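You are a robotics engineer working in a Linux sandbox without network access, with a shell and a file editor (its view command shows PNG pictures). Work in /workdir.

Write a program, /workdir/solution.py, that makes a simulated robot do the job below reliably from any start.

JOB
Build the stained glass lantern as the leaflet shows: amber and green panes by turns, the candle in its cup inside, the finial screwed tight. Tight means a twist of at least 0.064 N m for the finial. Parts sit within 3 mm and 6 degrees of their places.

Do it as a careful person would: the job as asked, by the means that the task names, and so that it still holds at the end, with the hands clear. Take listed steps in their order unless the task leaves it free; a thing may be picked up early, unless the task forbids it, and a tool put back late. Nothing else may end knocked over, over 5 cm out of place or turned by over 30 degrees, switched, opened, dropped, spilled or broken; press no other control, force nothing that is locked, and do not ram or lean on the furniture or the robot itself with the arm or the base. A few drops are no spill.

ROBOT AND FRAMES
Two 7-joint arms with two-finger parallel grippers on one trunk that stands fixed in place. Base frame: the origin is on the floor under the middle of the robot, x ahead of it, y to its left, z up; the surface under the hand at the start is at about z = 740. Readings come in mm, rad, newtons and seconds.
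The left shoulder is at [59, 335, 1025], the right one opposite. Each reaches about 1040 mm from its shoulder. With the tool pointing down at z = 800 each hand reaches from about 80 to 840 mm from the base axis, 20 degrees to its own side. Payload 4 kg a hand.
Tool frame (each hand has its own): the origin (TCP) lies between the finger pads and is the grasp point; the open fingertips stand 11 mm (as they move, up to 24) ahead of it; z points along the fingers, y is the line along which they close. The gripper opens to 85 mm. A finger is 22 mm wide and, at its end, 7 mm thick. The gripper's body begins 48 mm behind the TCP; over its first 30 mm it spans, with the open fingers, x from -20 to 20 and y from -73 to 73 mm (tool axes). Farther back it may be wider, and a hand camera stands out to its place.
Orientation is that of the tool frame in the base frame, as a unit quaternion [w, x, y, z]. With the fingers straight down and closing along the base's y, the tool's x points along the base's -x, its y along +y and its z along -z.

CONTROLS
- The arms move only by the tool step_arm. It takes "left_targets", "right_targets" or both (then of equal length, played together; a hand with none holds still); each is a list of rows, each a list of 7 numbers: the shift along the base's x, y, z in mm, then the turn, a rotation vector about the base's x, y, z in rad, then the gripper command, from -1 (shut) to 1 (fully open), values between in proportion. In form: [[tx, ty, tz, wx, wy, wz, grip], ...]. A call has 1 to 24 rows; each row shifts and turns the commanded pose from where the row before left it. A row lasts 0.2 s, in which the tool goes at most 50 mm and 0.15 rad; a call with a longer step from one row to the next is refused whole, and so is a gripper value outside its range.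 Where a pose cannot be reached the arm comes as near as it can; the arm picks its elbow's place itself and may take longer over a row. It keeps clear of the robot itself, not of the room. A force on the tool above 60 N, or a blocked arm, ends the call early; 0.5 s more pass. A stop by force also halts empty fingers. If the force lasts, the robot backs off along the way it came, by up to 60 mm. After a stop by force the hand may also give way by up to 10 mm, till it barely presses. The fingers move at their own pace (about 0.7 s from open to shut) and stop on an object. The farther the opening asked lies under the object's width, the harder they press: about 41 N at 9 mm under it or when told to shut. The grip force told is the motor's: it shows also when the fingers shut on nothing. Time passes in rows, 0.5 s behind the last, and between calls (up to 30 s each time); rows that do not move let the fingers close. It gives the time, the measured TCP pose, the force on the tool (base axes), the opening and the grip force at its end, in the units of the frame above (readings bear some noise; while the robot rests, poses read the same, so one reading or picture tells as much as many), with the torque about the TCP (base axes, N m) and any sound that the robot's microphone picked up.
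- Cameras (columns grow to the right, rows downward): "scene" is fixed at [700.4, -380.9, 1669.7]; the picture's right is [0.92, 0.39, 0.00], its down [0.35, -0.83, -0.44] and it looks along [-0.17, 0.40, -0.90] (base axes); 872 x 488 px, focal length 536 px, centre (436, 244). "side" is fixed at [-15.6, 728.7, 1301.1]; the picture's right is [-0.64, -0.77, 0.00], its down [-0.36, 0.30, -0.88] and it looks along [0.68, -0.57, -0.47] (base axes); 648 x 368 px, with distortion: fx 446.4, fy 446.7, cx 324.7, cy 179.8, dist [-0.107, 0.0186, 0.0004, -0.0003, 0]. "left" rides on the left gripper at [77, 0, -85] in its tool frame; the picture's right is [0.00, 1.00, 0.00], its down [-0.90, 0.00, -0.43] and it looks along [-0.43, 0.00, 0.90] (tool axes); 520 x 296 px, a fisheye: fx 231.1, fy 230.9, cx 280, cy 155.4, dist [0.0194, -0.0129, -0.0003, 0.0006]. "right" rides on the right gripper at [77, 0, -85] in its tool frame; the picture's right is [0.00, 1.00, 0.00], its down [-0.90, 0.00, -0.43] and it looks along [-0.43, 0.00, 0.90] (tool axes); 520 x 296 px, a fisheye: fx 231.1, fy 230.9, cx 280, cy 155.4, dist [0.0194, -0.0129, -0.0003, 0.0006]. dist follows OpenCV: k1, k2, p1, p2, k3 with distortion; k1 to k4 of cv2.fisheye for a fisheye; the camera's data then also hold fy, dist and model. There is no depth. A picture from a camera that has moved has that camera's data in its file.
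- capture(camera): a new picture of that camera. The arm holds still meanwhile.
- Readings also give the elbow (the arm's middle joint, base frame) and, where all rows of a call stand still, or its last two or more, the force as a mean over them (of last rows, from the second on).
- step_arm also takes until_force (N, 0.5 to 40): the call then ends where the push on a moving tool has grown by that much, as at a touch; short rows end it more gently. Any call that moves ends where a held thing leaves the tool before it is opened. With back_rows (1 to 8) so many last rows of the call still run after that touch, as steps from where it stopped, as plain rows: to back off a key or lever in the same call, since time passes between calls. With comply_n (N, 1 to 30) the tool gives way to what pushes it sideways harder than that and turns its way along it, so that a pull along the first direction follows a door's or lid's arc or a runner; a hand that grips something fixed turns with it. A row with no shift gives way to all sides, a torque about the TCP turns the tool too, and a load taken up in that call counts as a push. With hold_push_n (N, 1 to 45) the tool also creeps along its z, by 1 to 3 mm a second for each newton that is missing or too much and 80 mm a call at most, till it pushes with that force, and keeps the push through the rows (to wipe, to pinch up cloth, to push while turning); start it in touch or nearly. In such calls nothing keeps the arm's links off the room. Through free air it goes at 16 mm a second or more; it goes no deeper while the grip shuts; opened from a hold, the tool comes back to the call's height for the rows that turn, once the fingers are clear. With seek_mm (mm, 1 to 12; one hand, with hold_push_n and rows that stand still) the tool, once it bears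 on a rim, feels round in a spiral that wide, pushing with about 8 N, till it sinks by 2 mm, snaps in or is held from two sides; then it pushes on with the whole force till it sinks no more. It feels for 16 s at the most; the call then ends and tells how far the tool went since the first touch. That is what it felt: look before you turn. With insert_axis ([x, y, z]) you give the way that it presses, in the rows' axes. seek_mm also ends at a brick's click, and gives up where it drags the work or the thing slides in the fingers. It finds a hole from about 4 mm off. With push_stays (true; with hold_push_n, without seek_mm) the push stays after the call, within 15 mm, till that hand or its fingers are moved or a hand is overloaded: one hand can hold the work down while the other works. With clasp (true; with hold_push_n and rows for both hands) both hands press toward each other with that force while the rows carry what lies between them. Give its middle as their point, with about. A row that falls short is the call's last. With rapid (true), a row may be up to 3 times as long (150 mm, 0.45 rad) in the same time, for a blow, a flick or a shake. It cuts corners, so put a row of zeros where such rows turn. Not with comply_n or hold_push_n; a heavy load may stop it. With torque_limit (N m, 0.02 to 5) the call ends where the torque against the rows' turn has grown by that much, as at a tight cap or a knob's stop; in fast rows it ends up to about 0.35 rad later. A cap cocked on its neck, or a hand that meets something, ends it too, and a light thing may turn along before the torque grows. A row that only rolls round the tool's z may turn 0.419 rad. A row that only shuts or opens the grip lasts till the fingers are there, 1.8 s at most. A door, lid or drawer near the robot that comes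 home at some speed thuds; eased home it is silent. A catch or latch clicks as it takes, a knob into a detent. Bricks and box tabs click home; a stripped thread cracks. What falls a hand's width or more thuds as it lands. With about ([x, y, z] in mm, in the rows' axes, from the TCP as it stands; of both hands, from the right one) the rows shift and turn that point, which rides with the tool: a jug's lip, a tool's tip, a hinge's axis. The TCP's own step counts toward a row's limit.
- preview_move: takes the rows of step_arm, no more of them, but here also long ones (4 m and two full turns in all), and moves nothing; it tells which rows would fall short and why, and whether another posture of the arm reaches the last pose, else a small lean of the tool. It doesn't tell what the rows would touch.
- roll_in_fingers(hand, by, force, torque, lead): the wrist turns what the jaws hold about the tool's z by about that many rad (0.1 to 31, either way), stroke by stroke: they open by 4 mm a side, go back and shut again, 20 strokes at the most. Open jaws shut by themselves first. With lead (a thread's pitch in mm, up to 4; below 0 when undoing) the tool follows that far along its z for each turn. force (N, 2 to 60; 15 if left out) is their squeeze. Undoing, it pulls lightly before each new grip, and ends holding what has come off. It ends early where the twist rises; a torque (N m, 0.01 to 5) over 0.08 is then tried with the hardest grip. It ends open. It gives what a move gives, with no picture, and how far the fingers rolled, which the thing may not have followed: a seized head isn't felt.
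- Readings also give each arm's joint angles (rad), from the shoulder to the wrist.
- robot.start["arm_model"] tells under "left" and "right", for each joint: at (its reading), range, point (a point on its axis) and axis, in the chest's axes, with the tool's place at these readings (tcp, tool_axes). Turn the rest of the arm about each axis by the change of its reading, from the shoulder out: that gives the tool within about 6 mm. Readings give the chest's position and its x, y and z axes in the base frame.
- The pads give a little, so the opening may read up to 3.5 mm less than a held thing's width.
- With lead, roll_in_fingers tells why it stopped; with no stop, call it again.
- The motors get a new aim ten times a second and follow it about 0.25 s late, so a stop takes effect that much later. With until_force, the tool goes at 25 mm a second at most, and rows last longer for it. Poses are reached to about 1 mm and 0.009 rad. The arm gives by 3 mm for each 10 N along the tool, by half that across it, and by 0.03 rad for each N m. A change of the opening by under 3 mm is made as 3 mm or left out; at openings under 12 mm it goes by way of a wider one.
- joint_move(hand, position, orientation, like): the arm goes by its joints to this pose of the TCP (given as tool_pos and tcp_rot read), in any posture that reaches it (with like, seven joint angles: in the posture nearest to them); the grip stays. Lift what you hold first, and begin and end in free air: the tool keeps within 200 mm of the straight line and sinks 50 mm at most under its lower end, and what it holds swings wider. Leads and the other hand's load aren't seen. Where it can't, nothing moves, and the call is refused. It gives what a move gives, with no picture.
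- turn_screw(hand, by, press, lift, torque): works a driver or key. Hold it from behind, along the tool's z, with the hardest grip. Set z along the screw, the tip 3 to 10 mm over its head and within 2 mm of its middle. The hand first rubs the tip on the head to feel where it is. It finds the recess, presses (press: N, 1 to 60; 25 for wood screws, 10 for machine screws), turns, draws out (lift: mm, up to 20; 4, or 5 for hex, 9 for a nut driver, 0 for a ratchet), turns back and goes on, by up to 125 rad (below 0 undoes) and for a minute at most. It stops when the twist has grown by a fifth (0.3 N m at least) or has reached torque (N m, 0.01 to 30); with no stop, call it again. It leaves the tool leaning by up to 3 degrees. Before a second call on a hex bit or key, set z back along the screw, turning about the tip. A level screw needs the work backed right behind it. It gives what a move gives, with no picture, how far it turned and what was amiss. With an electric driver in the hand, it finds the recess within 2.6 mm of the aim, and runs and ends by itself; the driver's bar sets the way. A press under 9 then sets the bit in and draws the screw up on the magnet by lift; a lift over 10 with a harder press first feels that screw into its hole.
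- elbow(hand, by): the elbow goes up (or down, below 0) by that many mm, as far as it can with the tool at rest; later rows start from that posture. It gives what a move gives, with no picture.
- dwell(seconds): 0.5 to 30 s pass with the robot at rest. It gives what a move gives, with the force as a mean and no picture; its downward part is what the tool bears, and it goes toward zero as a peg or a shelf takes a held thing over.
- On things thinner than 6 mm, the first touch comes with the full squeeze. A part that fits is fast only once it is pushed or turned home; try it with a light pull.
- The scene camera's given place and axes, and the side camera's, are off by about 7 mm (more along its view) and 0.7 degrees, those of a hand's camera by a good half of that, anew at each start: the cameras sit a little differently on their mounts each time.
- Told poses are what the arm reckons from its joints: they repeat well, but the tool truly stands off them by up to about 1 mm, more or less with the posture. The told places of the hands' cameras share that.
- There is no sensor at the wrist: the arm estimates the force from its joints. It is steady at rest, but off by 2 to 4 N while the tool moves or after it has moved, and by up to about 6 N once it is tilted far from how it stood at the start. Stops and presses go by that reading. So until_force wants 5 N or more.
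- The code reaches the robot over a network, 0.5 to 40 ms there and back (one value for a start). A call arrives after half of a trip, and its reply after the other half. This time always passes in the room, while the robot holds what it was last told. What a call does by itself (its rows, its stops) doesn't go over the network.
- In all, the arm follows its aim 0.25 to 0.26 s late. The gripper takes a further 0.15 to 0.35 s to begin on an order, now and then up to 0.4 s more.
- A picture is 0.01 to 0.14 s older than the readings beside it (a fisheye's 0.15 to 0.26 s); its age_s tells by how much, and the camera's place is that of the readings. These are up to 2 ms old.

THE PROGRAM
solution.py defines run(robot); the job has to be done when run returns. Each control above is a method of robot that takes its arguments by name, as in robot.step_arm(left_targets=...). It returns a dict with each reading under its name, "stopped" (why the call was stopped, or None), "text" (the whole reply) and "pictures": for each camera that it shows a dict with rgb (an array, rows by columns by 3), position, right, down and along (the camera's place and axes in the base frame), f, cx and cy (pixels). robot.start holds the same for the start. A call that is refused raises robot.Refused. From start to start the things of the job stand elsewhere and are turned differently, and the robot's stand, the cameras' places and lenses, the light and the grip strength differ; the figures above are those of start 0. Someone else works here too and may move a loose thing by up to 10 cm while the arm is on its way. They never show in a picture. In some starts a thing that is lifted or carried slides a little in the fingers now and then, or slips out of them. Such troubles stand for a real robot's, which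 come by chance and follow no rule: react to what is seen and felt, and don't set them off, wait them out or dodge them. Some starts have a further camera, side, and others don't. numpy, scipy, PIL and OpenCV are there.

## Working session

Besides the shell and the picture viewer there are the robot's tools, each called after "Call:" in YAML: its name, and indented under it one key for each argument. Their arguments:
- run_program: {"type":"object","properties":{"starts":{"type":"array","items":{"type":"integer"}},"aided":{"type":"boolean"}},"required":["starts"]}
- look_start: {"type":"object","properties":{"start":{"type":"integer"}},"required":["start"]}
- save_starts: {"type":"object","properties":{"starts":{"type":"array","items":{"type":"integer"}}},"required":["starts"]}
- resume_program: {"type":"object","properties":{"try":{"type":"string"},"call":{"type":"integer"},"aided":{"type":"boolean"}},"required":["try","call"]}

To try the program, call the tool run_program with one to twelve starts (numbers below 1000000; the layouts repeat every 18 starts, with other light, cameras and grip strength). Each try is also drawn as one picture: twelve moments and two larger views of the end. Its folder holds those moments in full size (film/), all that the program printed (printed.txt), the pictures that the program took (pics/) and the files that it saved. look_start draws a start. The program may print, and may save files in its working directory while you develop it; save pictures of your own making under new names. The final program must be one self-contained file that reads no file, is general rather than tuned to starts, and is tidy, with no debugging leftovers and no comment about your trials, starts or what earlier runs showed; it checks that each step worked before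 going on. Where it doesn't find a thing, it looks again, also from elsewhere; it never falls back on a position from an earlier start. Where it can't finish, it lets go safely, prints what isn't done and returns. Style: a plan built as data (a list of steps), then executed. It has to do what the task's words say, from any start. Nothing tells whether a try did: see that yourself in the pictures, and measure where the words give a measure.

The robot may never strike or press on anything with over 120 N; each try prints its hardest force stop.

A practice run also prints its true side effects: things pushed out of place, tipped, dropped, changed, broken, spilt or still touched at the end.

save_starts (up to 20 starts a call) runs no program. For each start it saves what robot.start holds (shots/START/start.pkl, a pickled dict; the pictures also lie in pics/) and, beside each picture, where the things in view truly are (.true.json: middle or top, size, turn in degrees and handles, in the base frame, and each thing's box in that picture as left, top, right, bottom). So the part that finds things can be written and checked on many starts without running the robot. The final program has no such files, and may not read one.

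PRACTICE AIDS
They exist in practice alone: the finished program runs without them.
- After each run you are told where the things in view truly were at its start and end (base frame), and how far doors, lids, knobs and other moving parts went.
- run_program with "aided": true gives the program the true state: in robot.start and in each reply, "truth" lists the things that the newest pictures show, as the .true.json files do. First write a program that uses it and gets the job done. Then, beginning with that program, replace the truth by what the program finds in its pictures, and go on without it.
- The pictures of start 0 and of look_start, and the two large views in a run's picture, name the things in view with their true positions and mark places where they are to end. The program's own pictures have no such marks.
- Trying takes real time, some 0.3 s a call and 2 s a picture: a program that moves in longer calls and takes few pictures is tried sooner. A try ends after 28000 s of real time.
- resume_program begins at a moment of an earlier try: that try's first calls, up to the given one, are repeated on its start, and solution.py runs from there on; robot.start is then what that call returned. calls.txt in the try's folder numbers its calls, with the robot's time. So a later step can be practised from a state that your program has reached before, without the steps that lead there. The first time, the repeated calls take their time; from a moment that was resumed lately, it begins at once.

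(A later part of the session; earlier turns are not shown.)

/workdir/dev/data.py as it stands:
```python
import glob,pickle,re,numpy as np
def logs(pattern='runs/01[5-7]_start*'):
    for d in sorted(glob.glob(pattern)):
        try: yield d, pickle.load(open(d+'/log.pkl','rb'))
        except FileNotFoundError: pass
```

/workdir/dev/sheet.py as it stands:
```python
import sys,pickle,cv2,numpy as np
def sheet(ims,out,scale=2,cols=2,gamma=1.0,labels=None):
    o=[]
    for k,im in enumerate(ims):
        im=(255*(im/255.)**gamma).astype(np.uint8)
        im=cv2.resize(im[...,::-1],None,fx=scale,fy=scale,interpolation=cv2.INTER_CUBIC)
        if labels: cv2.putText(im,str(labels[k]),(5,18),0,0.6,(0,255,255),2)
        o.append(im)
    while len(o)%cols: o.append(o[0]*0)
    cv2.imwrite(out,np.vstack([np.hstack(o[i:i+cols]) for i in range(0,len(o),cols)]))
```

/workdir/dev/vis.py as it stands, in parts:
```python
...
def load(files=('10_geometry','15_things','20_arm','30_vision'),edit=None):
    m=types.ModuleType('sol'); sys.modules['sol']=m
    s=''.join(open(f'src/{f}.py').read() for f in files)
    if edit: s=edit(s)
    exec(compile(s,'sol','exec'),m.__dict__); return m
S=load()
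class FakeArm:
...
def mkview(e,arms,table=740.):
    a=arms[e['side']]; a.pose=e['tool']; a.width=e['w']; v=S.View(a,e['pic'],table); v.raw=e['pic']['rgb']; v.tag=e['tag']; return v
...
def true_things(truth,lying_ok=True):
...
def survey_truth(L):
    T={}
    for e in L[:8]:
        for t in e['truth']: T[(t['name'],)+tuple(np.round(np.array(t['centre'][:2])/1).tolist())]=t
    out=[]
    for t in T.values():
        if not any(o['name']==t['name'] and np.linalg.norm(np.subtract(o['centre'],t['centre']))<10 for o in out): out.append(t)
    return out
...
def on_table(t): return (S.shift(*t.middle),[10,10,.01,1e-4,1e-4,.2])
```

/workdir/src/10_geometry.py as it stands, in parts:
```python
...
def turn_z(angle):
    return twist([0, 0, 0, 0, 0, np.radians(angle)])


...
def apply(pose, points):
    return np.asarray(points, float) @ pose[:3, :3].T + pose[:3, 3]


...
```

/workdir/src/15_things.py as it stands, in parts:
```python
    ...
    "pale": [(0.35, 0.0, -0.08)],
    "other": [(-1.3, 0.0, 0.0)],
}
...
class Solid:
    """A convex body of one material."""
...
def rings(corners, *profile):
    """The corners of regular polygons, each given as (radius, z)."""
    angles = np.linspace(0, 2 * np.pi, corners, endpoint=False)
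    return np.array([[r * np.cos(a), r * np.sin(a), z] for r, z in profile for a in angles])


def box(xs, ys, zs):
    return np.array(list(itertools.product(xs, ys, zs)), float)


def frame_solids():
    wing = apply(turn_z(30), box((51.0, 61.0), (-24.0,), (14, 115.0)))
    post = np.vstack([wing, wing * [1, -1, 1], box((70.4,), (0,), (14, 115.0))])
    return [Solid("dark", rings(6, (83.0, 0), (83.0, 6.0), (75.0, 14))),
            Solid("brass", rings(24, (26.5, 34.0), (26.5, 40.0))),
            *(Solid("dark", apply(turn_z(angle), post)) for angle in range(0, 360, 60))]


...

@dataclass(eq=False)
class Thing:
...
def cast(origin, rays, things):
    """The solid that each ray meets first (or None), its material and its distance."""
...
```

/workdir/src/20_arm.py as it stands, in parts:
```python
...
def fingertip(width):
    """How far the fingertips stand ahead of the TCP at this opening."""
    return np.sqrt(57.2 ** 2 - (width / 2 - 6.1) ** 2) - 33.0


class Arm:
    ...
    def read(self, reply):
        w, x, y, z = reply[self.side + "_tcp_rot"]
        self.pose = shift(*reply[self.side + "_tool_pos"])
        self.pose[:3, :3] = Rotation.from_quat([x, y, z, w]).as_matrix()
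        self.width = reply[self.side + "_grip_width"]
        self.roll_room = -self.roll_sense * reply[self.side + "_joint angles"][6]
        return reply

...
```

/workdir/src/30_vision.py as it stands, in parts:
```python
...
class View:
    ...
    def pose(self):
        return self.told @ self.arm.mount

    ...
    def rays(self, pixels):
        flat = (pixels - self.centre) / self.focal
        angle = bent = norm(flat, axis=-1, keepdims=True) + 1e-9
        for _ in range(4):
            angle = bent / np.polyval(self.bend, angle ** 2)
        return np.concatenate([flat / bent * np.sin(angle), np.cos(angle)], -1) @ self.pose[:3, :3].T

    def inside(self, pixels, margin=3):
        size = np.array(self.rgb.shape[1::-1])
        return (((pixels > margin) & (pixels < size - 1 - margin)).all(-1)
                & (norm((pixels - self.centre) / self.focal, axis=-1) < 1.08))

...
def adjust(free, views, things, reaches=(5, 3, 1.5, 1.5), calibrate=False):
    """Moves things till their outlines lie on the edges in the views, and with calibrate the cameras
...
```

View /workdir/tmp/a.png

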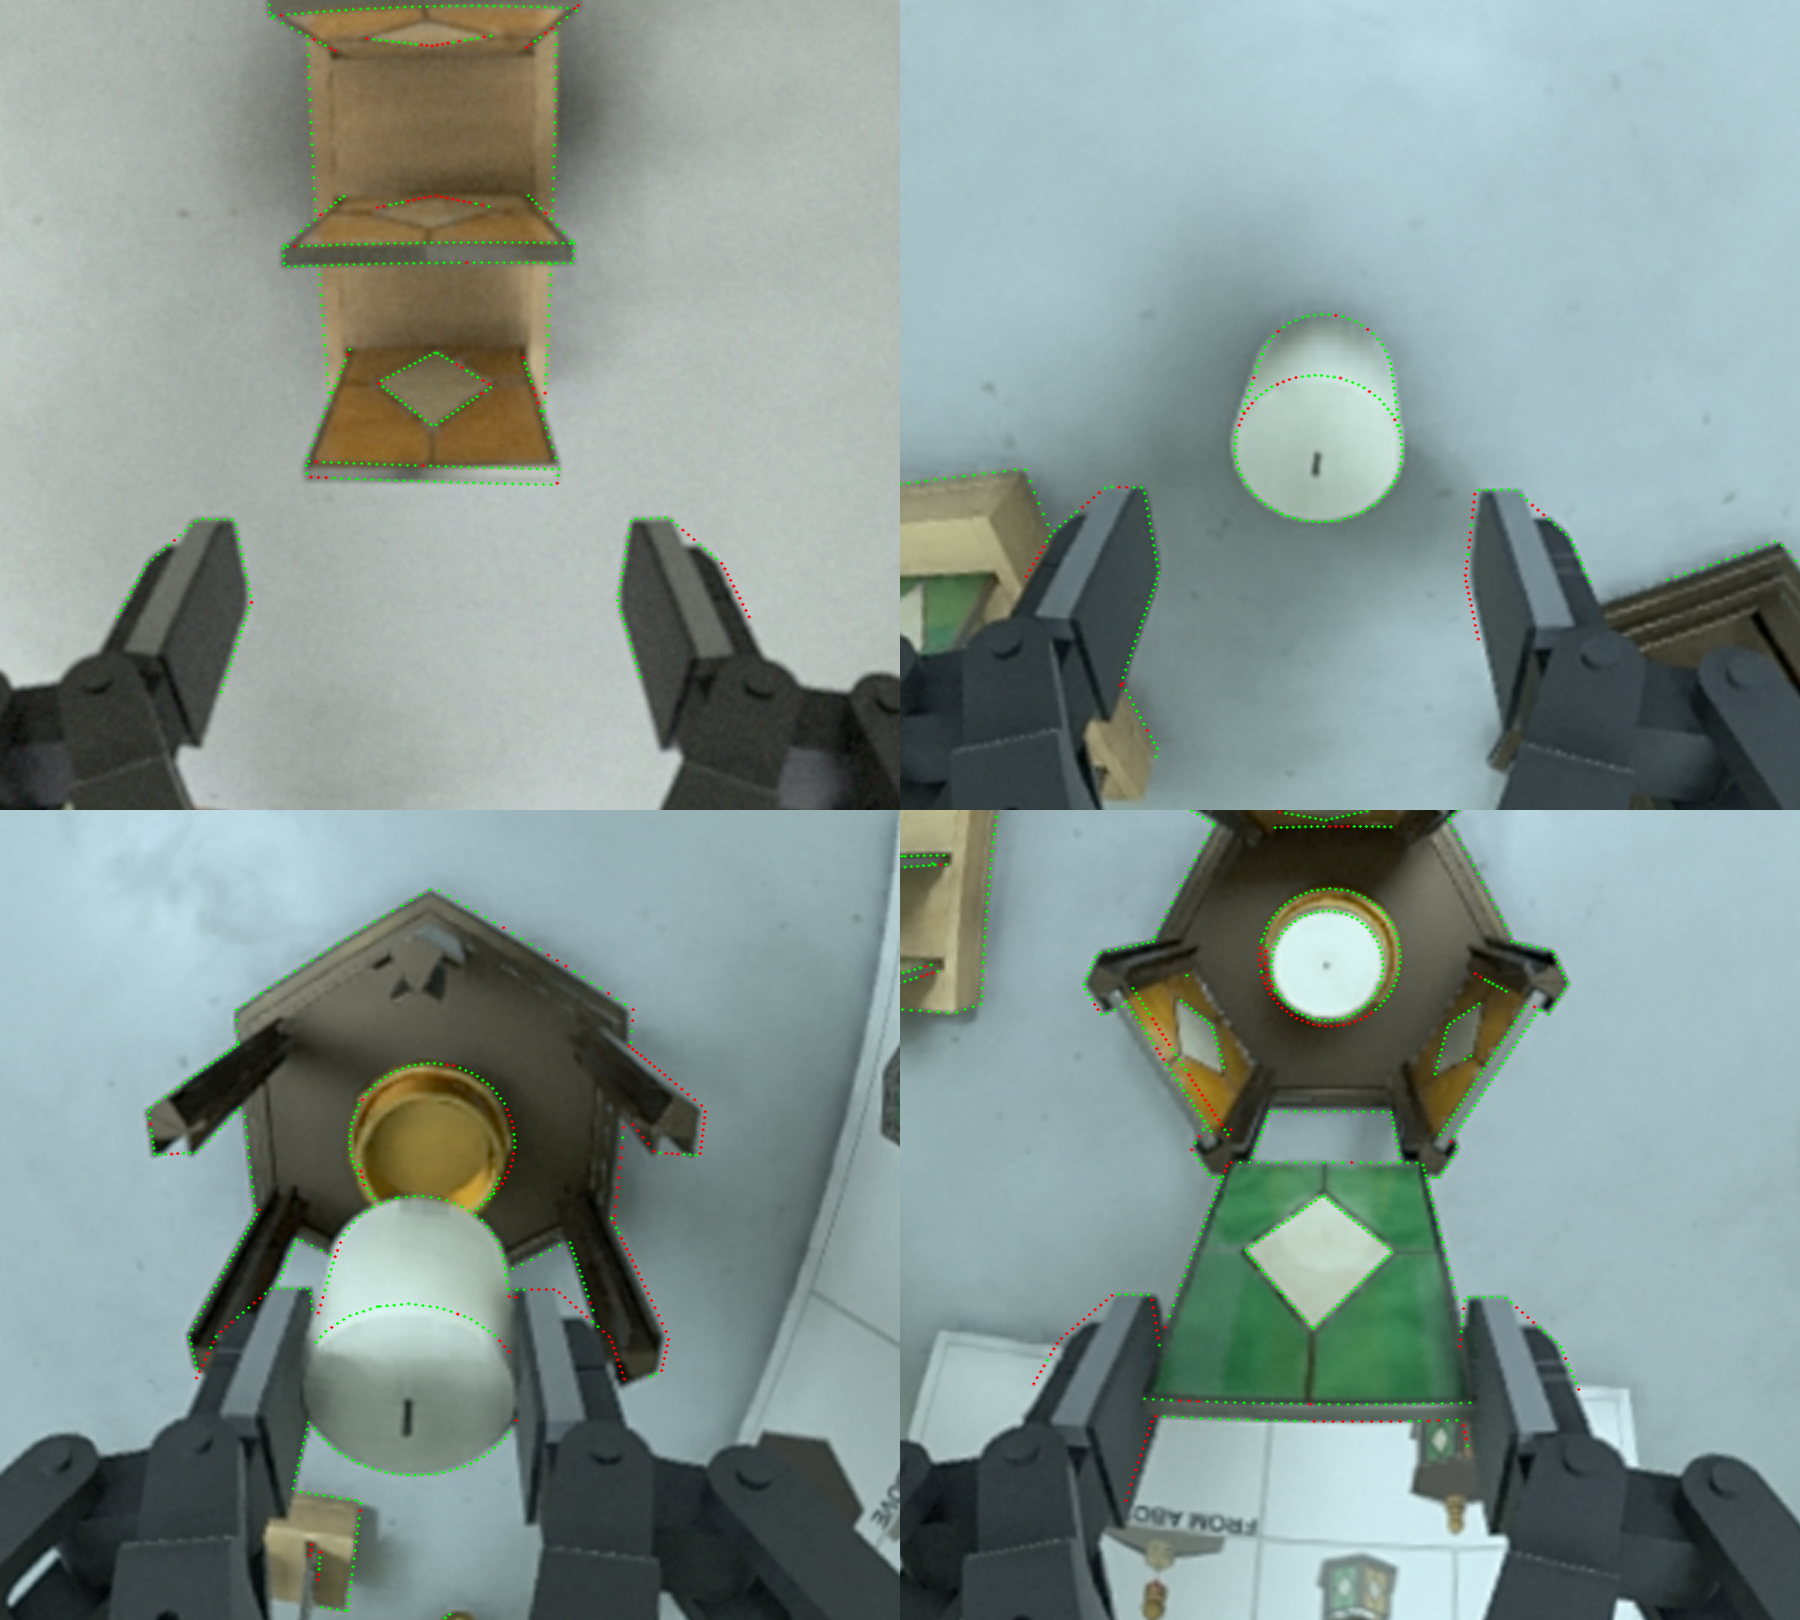

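```bash
cd /workdir && python - <<'E'
s=open('src/15_things.py').read()
a=s.index('def frame_solids'); b=s.index('@dataclass')
new='''def span(half):
    return -half, half


def frame_solids():
    wing = apply(turn_z(30), box((51, 61), (-24.4,), (14, 114.5)))
    post = np.vstack([wing, wing * [1, -1, 1], box((70.5,), (0,), (14, 114.5))])
    return [Solid("dark", rings(6, (82, 0), (83, 7), (72, 16))),
            Solid("brass", rings(24, (27, 37), (27, 40))),
            *(Solid("dark", apply(turn_z(angle), post)) for angle in range(0, 360, 60))]


def pane_solids(colour):
    glass = box(span(0.02), span(27.9), (0, 99.6))
    diamond = np.vstack([box(span(0.02), span(16), (50,)), box(span(0.02), (0,), (21.5, 78.5))])
    return [Solid("other", box(span(1.9), span(27.8), (0.1, 99.5))),
            *(Solid(colour, glass + [x, 0, 0]) for x in span(2)),
            *(Solid("pale", diamond + [x, 0, 0]) for x in span(2.1))]


def hand_solids(width):
    tip, half = fingertip(width), width / 2
    pad = np.vstack([box(span(11), (half, half + 7), (tip, tip - 38)), box(span(8), (half + 15,), (tip - 10, tip - 38))])
    links = np.vstack([box(span(19), (half - 2, half + 26), (tip - 38,)), box(span(20), (5, half + 40), (-55,))])
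    return [Solid("other", part * [1, side, 1]) for part in (pad, links) for side in (1, -1)]


SHAPES = {
    "frame": frame_solids(),
    "cup": [Solid("brass", rings(24, (22.4, 0), (22.4, 23.5)))],
    "candle": [Solid("wax", rings(24, (18.6, 0), (18.6, 41.5))), Solid("pale", rings(24, (18.62, 41.4), (18.62, 41.6))),
               Solid("other", rings(6, (0.9, 41.6), (0.9, 49)))],
    "amber": pane_solids("amber"),
    "green": pane_solids("green"),
    "rack": [Solid("wood", box(span(70), span(36), (0, 27.5)))],
    "roof": [Solid("dark", rings(6, (78.5, 0), (82.2, 10.5), (18.5, 44.5))), Solid("brass", rings(24, (16.1, 44), (16.1, 63))),
             Solid("brass", rings(8, (3, 63), (3, 76)))],
    "finial": [Solid("brass", rings(16, (11.8, 0), (11.8, 14))), Solid("brass", rings(8, (6, 14), (6, 20))),
               Solid("brass", rings(16, (6, 19), (12.3, 25.5), (11.2, 32.5), (1.5, 46)))],
}


'''
s=s[:a]+new+s[b:]
s=s.replace('''    "other": [(-1.3''','''    "wax": [(0.0, 0.0, -0.1)],\n    "other": [(-1.3''')
open('src/15_things.py','w').write(s)
E
cat > dev/palette.py <<'E'
import sys,time,json,os; sys.path.insert(0,'dev')
from vis import *
rng=np.random.default_rng(0); F={m:[] for m in S.MATERIALS}; 
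for d,L in logs():
    arms={s:FakeArm(s) for s in('left','right')}
    V=[mkview(e,arms) for e in L[:8]]; T=true_things(survey_truth(L))
    S.adjust({t:on_table(t) for t in T if t.name not in('amber','green')},V,T,reaches=(6,4,2,1.5),calibrate=True)
    pickle.dump({s:a.mount for s,a in arms.items()},open(d+'/mounts.pkl','wb'))
    scenes=[(v,T) for v in V]+[(mkview(e,arms),true_things(e['truth'],False)) for e in L[8:] if e['tag'].startswith(('far cup','near cup','near candle','far candle','hover cup','hover candle','hover amber pane 1','hover green pane 1','far amber pane 2','far green pane 2','near roof','done green pane 3','stood'))]
    for v,T in scenes:
        px=np.stack(np.meshgrid(np.arange(0,520,2.),np.arange(0,296,2.)),-1); rays=v.rays(px).reshape(-1,3); o=v.pose[:3,3]
        sol,mat,dist=S.cast(o,rays,T+[v.hand]); mat=mat.reshape(px.shape[:2])
        g=(o+rays*((740-o[2])/rays[:,2])[:,None]).reshape(*px.shape[:2],3)
        ok=v.inside(px)&((mat!=S.TABLE)|((g[...,0]>310)&(g[...,0]<700)&(g[...,1]>-420)&(g[...,1]<520)&(rays[:,2].reshape(mat.shape)<0)))
        for k,m in enumerate(S.MATERIALS):
            mask=S.ndimage.binary_erosion(mat==k,iterations=3 if m in('table','other') else 1)&ok
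            f=v.features[::2,::2][mask]
            if len(f): F[m].append(f[rng.permutation(len(f))[:150]])
F={m:np.vstack(f) for m,f in F.items()}; pickle.dump(F,open('tmp/features.pkl','wb'))
E
time OMP_NUM_THREADS=1 python dev/palette.py && python - <<'E'
import pickle,numpy as np,cv2
F=pickle.load(open('/workdir/tmp/features.pkl','rb'))
im=np.full((1000,1600,3),255,np.uint8)
col=dict(table=(128,128,128),dark=(0,0,0),brass=(0,200,255),wood=(60,120,180),amber=(0,80,255),green=(0,160,0),pale=(255,0,0),wax=(255,200,0),other=(255,0,255))
for m,f in F.items():
    print(m,len(f),np.percentile(f,[5,25,50,75,95],axis=0).T.round(2).tolist())
    for p in f[np.random.permutation(len(f))[:2500]]:
        cv2.circle(im,(int(400+p[1]*380),int(150-p[2]*430)),1,col[m],-1)
        cv2.circle(im,(int(1380+p[0]*230),int(150-p[2]*430)),1,col[m],-1)
cv2.imwrite('/workdir/tmp/a.png',im)
E
```

```text
table 51150 [[-0.12, -0.02, 0.0, 0.02, 0.04], [-0.01, -0.0, -0.0, 0.0, 0.01], [-0.04, -0.01, 0.0, 0.01, 0.02]]
dark 45933 [[-2.16, -1.48, -1.21, -0.98, -0.48], [0.09, 0.17, 0.19, 0.21, 0.28], [-0.48, -0.36, -0.28, -0.22, -0.13]]
brass 35230 [[-1.46, -0.87, -0.59, -0.39, 0.13], [0.07, 0.27, 0.31, 0.36, 0.57], [-1.52, -1.03, -0.89, -0.72, -0.25]]
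wood 47952 [[-0.87, -0.52, -0.28, -0.06, 0.12], [0.18, 0.2, 0.21, 0.23, 0.26], [-0.46, -0.39, -0.35, -0.32, -0.28]]
amber 22629 [[-1.5, -0.86, -0.64, -0.44, -0.23], [0.23, 0.36, 0.41, 0.45, 0.5], [-1.55, -1.04, -0.76, -0.55, -0.24]]
green 24805 [[-1.57, -1.04, -0.81, -0.65, -0.41], [-0.67, -0.46, -0.31, -0.13, 0.07], [-0.68, -0.56, -0.46, -0.36, -0.18]]
pale 33835 [[-0.69, -0.24, 0.06, 0.29, 0.42], [0.02, 0.03, 0.05, 0.1, 0.15], [-0.33, -0.2, -0.14, -0.06, -0.02]]
wax 13353 [[-0.76, -0.37, -0.14, 0.05, 0.24], [0.03, 0.04, 0.04, 0.05, 0.06], [-0.22, -0.16, -0.11, -0.08, -0.06]]
other 51150 [[-1.95, -1.48, -1.26, -0.5, 0.04], [-0.03, -0.01, 0.0, 0.02, 0.11], [-0.19, -0.09, -0.05, -0.01, 0.03]]
real	0m43.629s
user	0m42.233s
sys	0m0.883s
```

View /workdir/tmp/a.png

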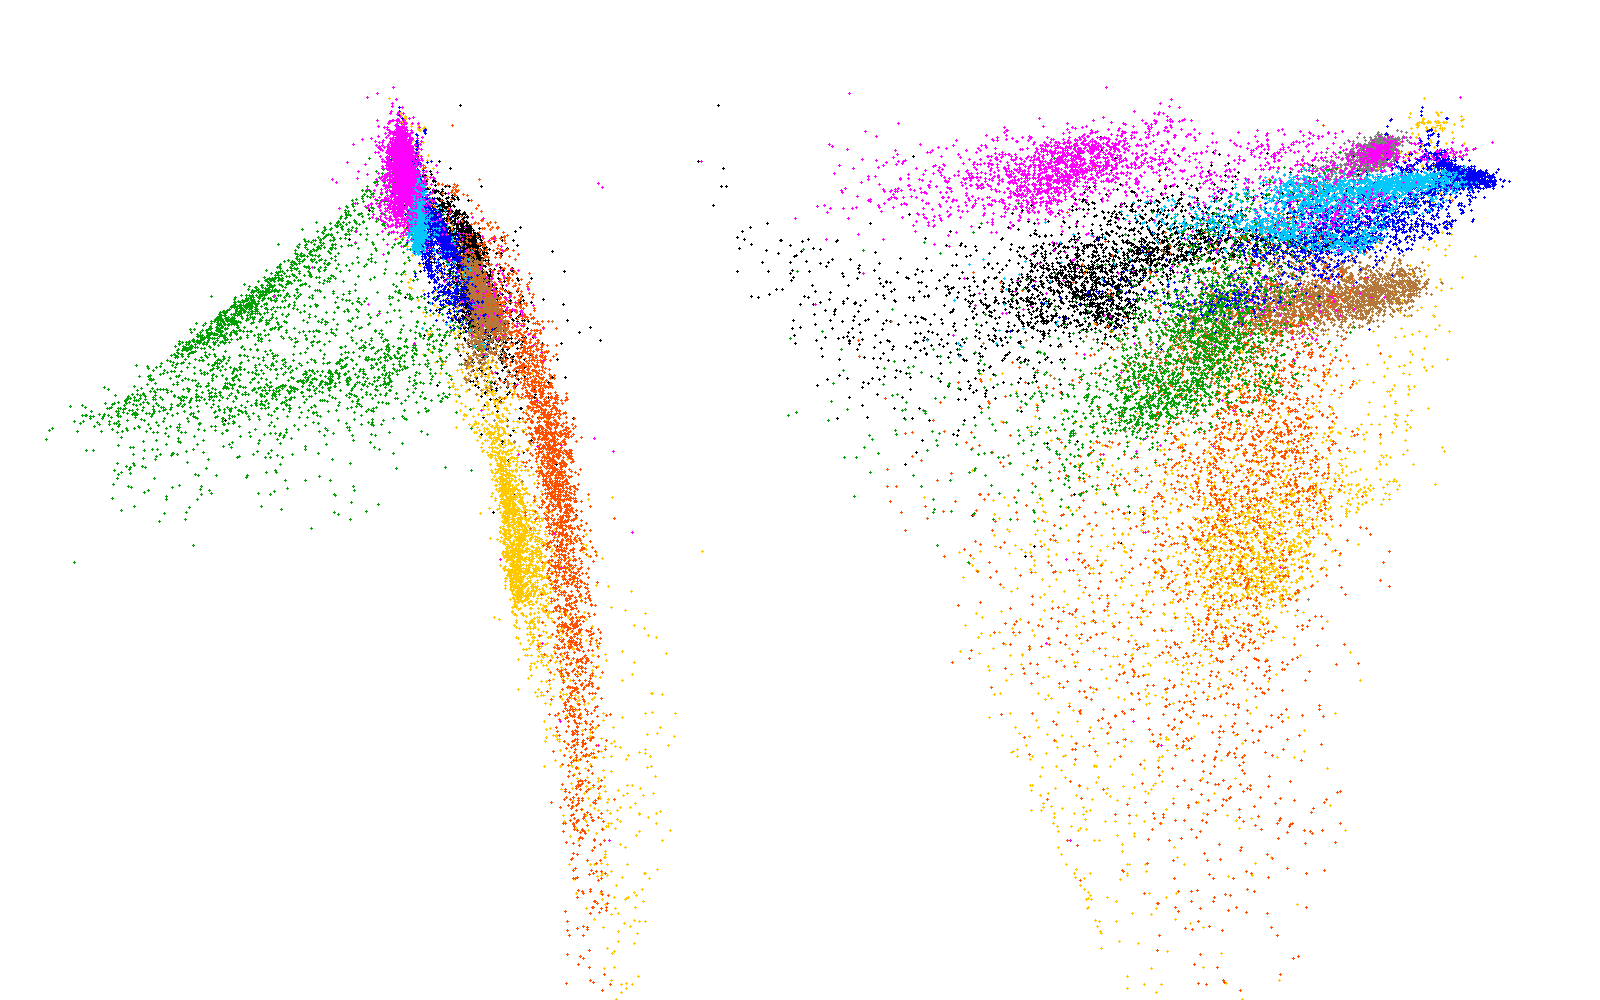

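```bash
cd /workdir && python - <<'E'
import pickle,numpy as np
np.set_printoptions(precision=2,suppress=True,linewidth=200)
F=pickle.load(open('tmp/features.pkl','rb')); nu=4; M={}
F['other']=F['other'][F['other'][:,0]<-0.3]
for m,f in F.items():
    mu=np.median(f,0); C=np.cov(f.T)
    for _ in range(30):
        d=np.einsum('ni,ij,nj->n',f-mu,np.linalg.inv(C),f-mu); w=(nu+3)/(nu+d)
        mu=w@f/w.sum(); C=((f-mu).T*w)@(f-mu)/len(f)
    C=C*1.2+np.diag([.06,.009,.016])**2; sd=np.sqrt(np.diag(C)); R=C/sd/sd[:,None]
    M[m]=(mu,C)
    print(f'    "{m}": ({tuple(mu.round(2).tolist())}, {tuple(sd.round(3).tolist())}, {tuple(np.round([R[0,1],R[0,2],R[1,2]],1).tolist())}),')
for m,f in F.items():
    P=np.stack([(1+np.einsum('ni,ij,nj->n',f-mu,np.linalg.inv(C),f-mu)/nu)**-3.5/np.sqrt(np.linalg.det(C)) for mu,C in M.values()],1); P/=P.sum(1,keepdims=True)
    print(f'{m:6}',P.mean(0))
E
```

```text
    "table": ((0.0, -0.0, 0.0), (0.068, 0.01, 0.021), (-0.0, 0.1, 0.1)),
    "dark": ((-1.18, 0.19, -0.29), (0.4, 0.042, 0.093), (-0.4, 0.6, -0.7)),
    "brass": ((-0.58, 0.31, -0.87), (0.368, 0.094, 0.279), (-0.7, 0.6, -0.9)),
    "wood": ((-0.25, 0.22, -0.35), (0.286, 0.026, 0.049), (-0.3, 0.5, -0.5)),
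    "amber": ((-0.66, 0.4, -0.79), (0.331, 0.069, 0.337), (-0.2, 0.3, -0.8)),
    "green": ((-0.83, -0.32, -0.45), (0.3, 0.217, 0.146), (0.1, 0.6, 0.3)),
    "pale": ((0.08, 0.06, -0.12), (0.331, 0.042, 0.087), (-0.7, 0.8, -0.9)),
    "wax": ((-0.11, 0.04, -0.11), (0.281, 0.014, 0.051), (-0.1, 0.6, -0.3)),
    "other": ((-1.35, 0.01, -0.05), (0.36, 0.029, 0.059), (0.1, 0.3, -0.2)),
table  [0.98 0.   0.   0.   0.   0.   0.01 0.01 0.  ]
dark   [0.   0.87 0.01 0.04 0.01 0.01 0.02 0.01 0.03]
brass  [0.01 0.01 0.74 0.03 0.16 0.01 0.02 0.02 0.  ]
wood   [0.   0.05 0.03 0.87 0.01 0.01 0.03 0.   0.  ]
amber  [0.   0.05 0.15 0.05 0.73 0.01 0.01 0.   0.  ]
green  [0.   0.01 0.01 0.01 0.   0.93 0.01 0.02 0.02]
pale   [0.03 0.04 0.02 0.04 0.   0.01 0.58 0.29 0.  ]
wax    [0.01 0.02 0.   0.   0.   0.01 0.21 0.73 0.02]
other  [0.01 0.03 0.   0.01 0.01 0.01 0.01 0.03 0.88]
```

```bash
cd /workdir && python - <<'E'
import json,glob,numpy as np
for s in range(18):
    T={}
    for f in glob.glob(f'shots/{s}/pics/*.true.json'):
        j=json.load(open(f)); j=j if isinstance(j,list) else j.get('things',j)
        for t in j: T[(t['name'],tuple(t['centre']))]=t
    L=[t for t in T.values() if 'leaflet' in t['name']][0]
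    names=set(t['name'] for t in T.values())-{'lantern frame','candle cup','lantern candle','lantern roof','finial','pane rack','amber pane','green pane','lantern leaflet'}
    foot=L['centre'][0]-96
    near=[(t['name'].split()[-1],int(foot-t['centre'][0])) for t in T.values() if t is not L and abs(t['centre'][1]-L['centre'][1])<260 and foot-t['centre'][0]<(130 if t['name'].split()[-1] in('frame','roof') else 90)]
    ys=[t['centre'][1] for t in T.values()]; xs=[t['centre'][0] for t in T.values() if t is not L]
    print(s,L['centre'],L['yaw'],names or '',near,min(xs),max(xs),min(ys),max(ys))
E
```

```text
Traceback (most recent call last):
  File "<stdin>", line 7, in <module>
IndexError: list index out of range
```

```bash
cd /workdir && ls shots/0 shots/0/pics; head -c 600 shots/0/pics/*scene.true.json
```

```text
shots/0:
pics
start.pkl

shots/0/pics:
000_left.json
000_left.png
000_left.true.json
000_right.json
000_right.png
000_right.true.json
000_scene.json
000_scene.png
000_scene.true.json
000_side.json
000_side.png
000_side.true.json
{"time_s": 0.0, "things": [{"name": "lantern frame", "centre": [646.0, 88.0, 797.0], "size": [166.0, 144.0, 115.0], "yaw": 85.0, "tilt": 0, "foot_top_z": [740.0, 855.0], "box": [466, 184, 559, 280]}, {"name": "candle cup", "centre": [494.0, 74.0, 752.0], "size": [45.0, 45.0, 24.0], "yaw": -109.0, "tilt": 0, "foot_top_z": [740.0, 764.0], "box": [422, 208, 445, 234]}, {"name": "lantern candle", "centre": [682.0, -71.0, 761.0], "size": [38.0, 38.0, 42.0], "yaw": -141.0, "tilt": 0, "foot_top_z": [740.0, 782.0], "box": [489, 308, 513, 336]}, {"name": "amber pane", "centre": [589.0, 280.0, 798.0], "
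```

```bash
cd /workdir && python - <<'E'
import sys; sys.path.insert(0,'dev')
from vis import *
for d,LL in logs():
    T=survey_truth(LL)
    L=[t for t in T if 'leaflet' in t['name']][0]
    names=set(t['name'] for t in T)-{'lantern frame','candle cup','lantern candle','lantern roof','finial','pane rack','amber pane','green pane','lantern leaflet'}
    foot=L['centre'][0]-96
    near=[(t['name'].split()[-1],int(foot-t['centre'][0])) for t in T if t is not L and abs(t['centre'][1]-L['centre'][1])<260 and foot-t['centre'][0]<(130 if t['name'].split()[-1] in('frame','roof') else 90)]
    ys=[t['centre'][1] for t in T]; xs=[t['centre'][0] for t in T if t is not L]
    print(d[-7:],L['centre'],L['yaw'],names or '',near,min(xs),max(xs),min(ys),max(ys))
E
```

```text
_start0 [901.0, -72.0, 873.0] -89.0  [('finial', 80)] 494.0 725.0 -253.0 448.0
_start1 [828.0, 173.0, 873.0] -85.0  [] 443.0 693.0 -264.0 503.0
_start2 [874.0, -2.0, 873.0] -88.0  [('pane', 77)] 402.0 701.0 -335.0 385.0
_start3 [909.0, -12.0, 873.0] -84.0  [('pane', 81)] 424.0 732.0 -449.0 485.0
_start4 [868.0, 99.0, 873.0] -95.0  [('pane', 78)] 341.0 694.0 -203.0 555.0
start23 [825.0, -36.0, 873.0] -93.0  [('pane', 88), ('pane', 57)] 411.0 672.0 -397.0 416.0
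start24 [872.0, 38.0, 873.0] -86.0  [('pane', 75)] 383.0 701.0 -220.0 384.0
start26 [906.0, 90.0, 873.0] -90.0  [('frame', 129), ('pane', 57)] 418.0 753.0 -284.0 515.0
start27 [858.0, 51.0, 873.0] -90.0  [] 398.0 698.0 -354.0 511.0
start28 [896.0, 75.0, 873.0] -101.0  [] 407.0 704.0 -276.0 396.0
start29 [898.0, -45.0, 873.0] -94.0  [('frame', 106), ('pane', 71)] 461.0 759.0 -278.0 490.0
start30 [877.0, -36.0, 873.0] -94.0  [] 437.0 725.0 -305.0 532.0
start31 [885.0, 7.0, 873.0] -90.0  [('pane', 75)] 421.0 714.0 -222.0 405.0
start32 [855.0, 10.0, 873.0] -88.0  [] 381.0 682.0 -276.0 570.0Traceback (most recent call last):
  File "<stdin>", line 5, in <module>
IndexError: list index out of range
```

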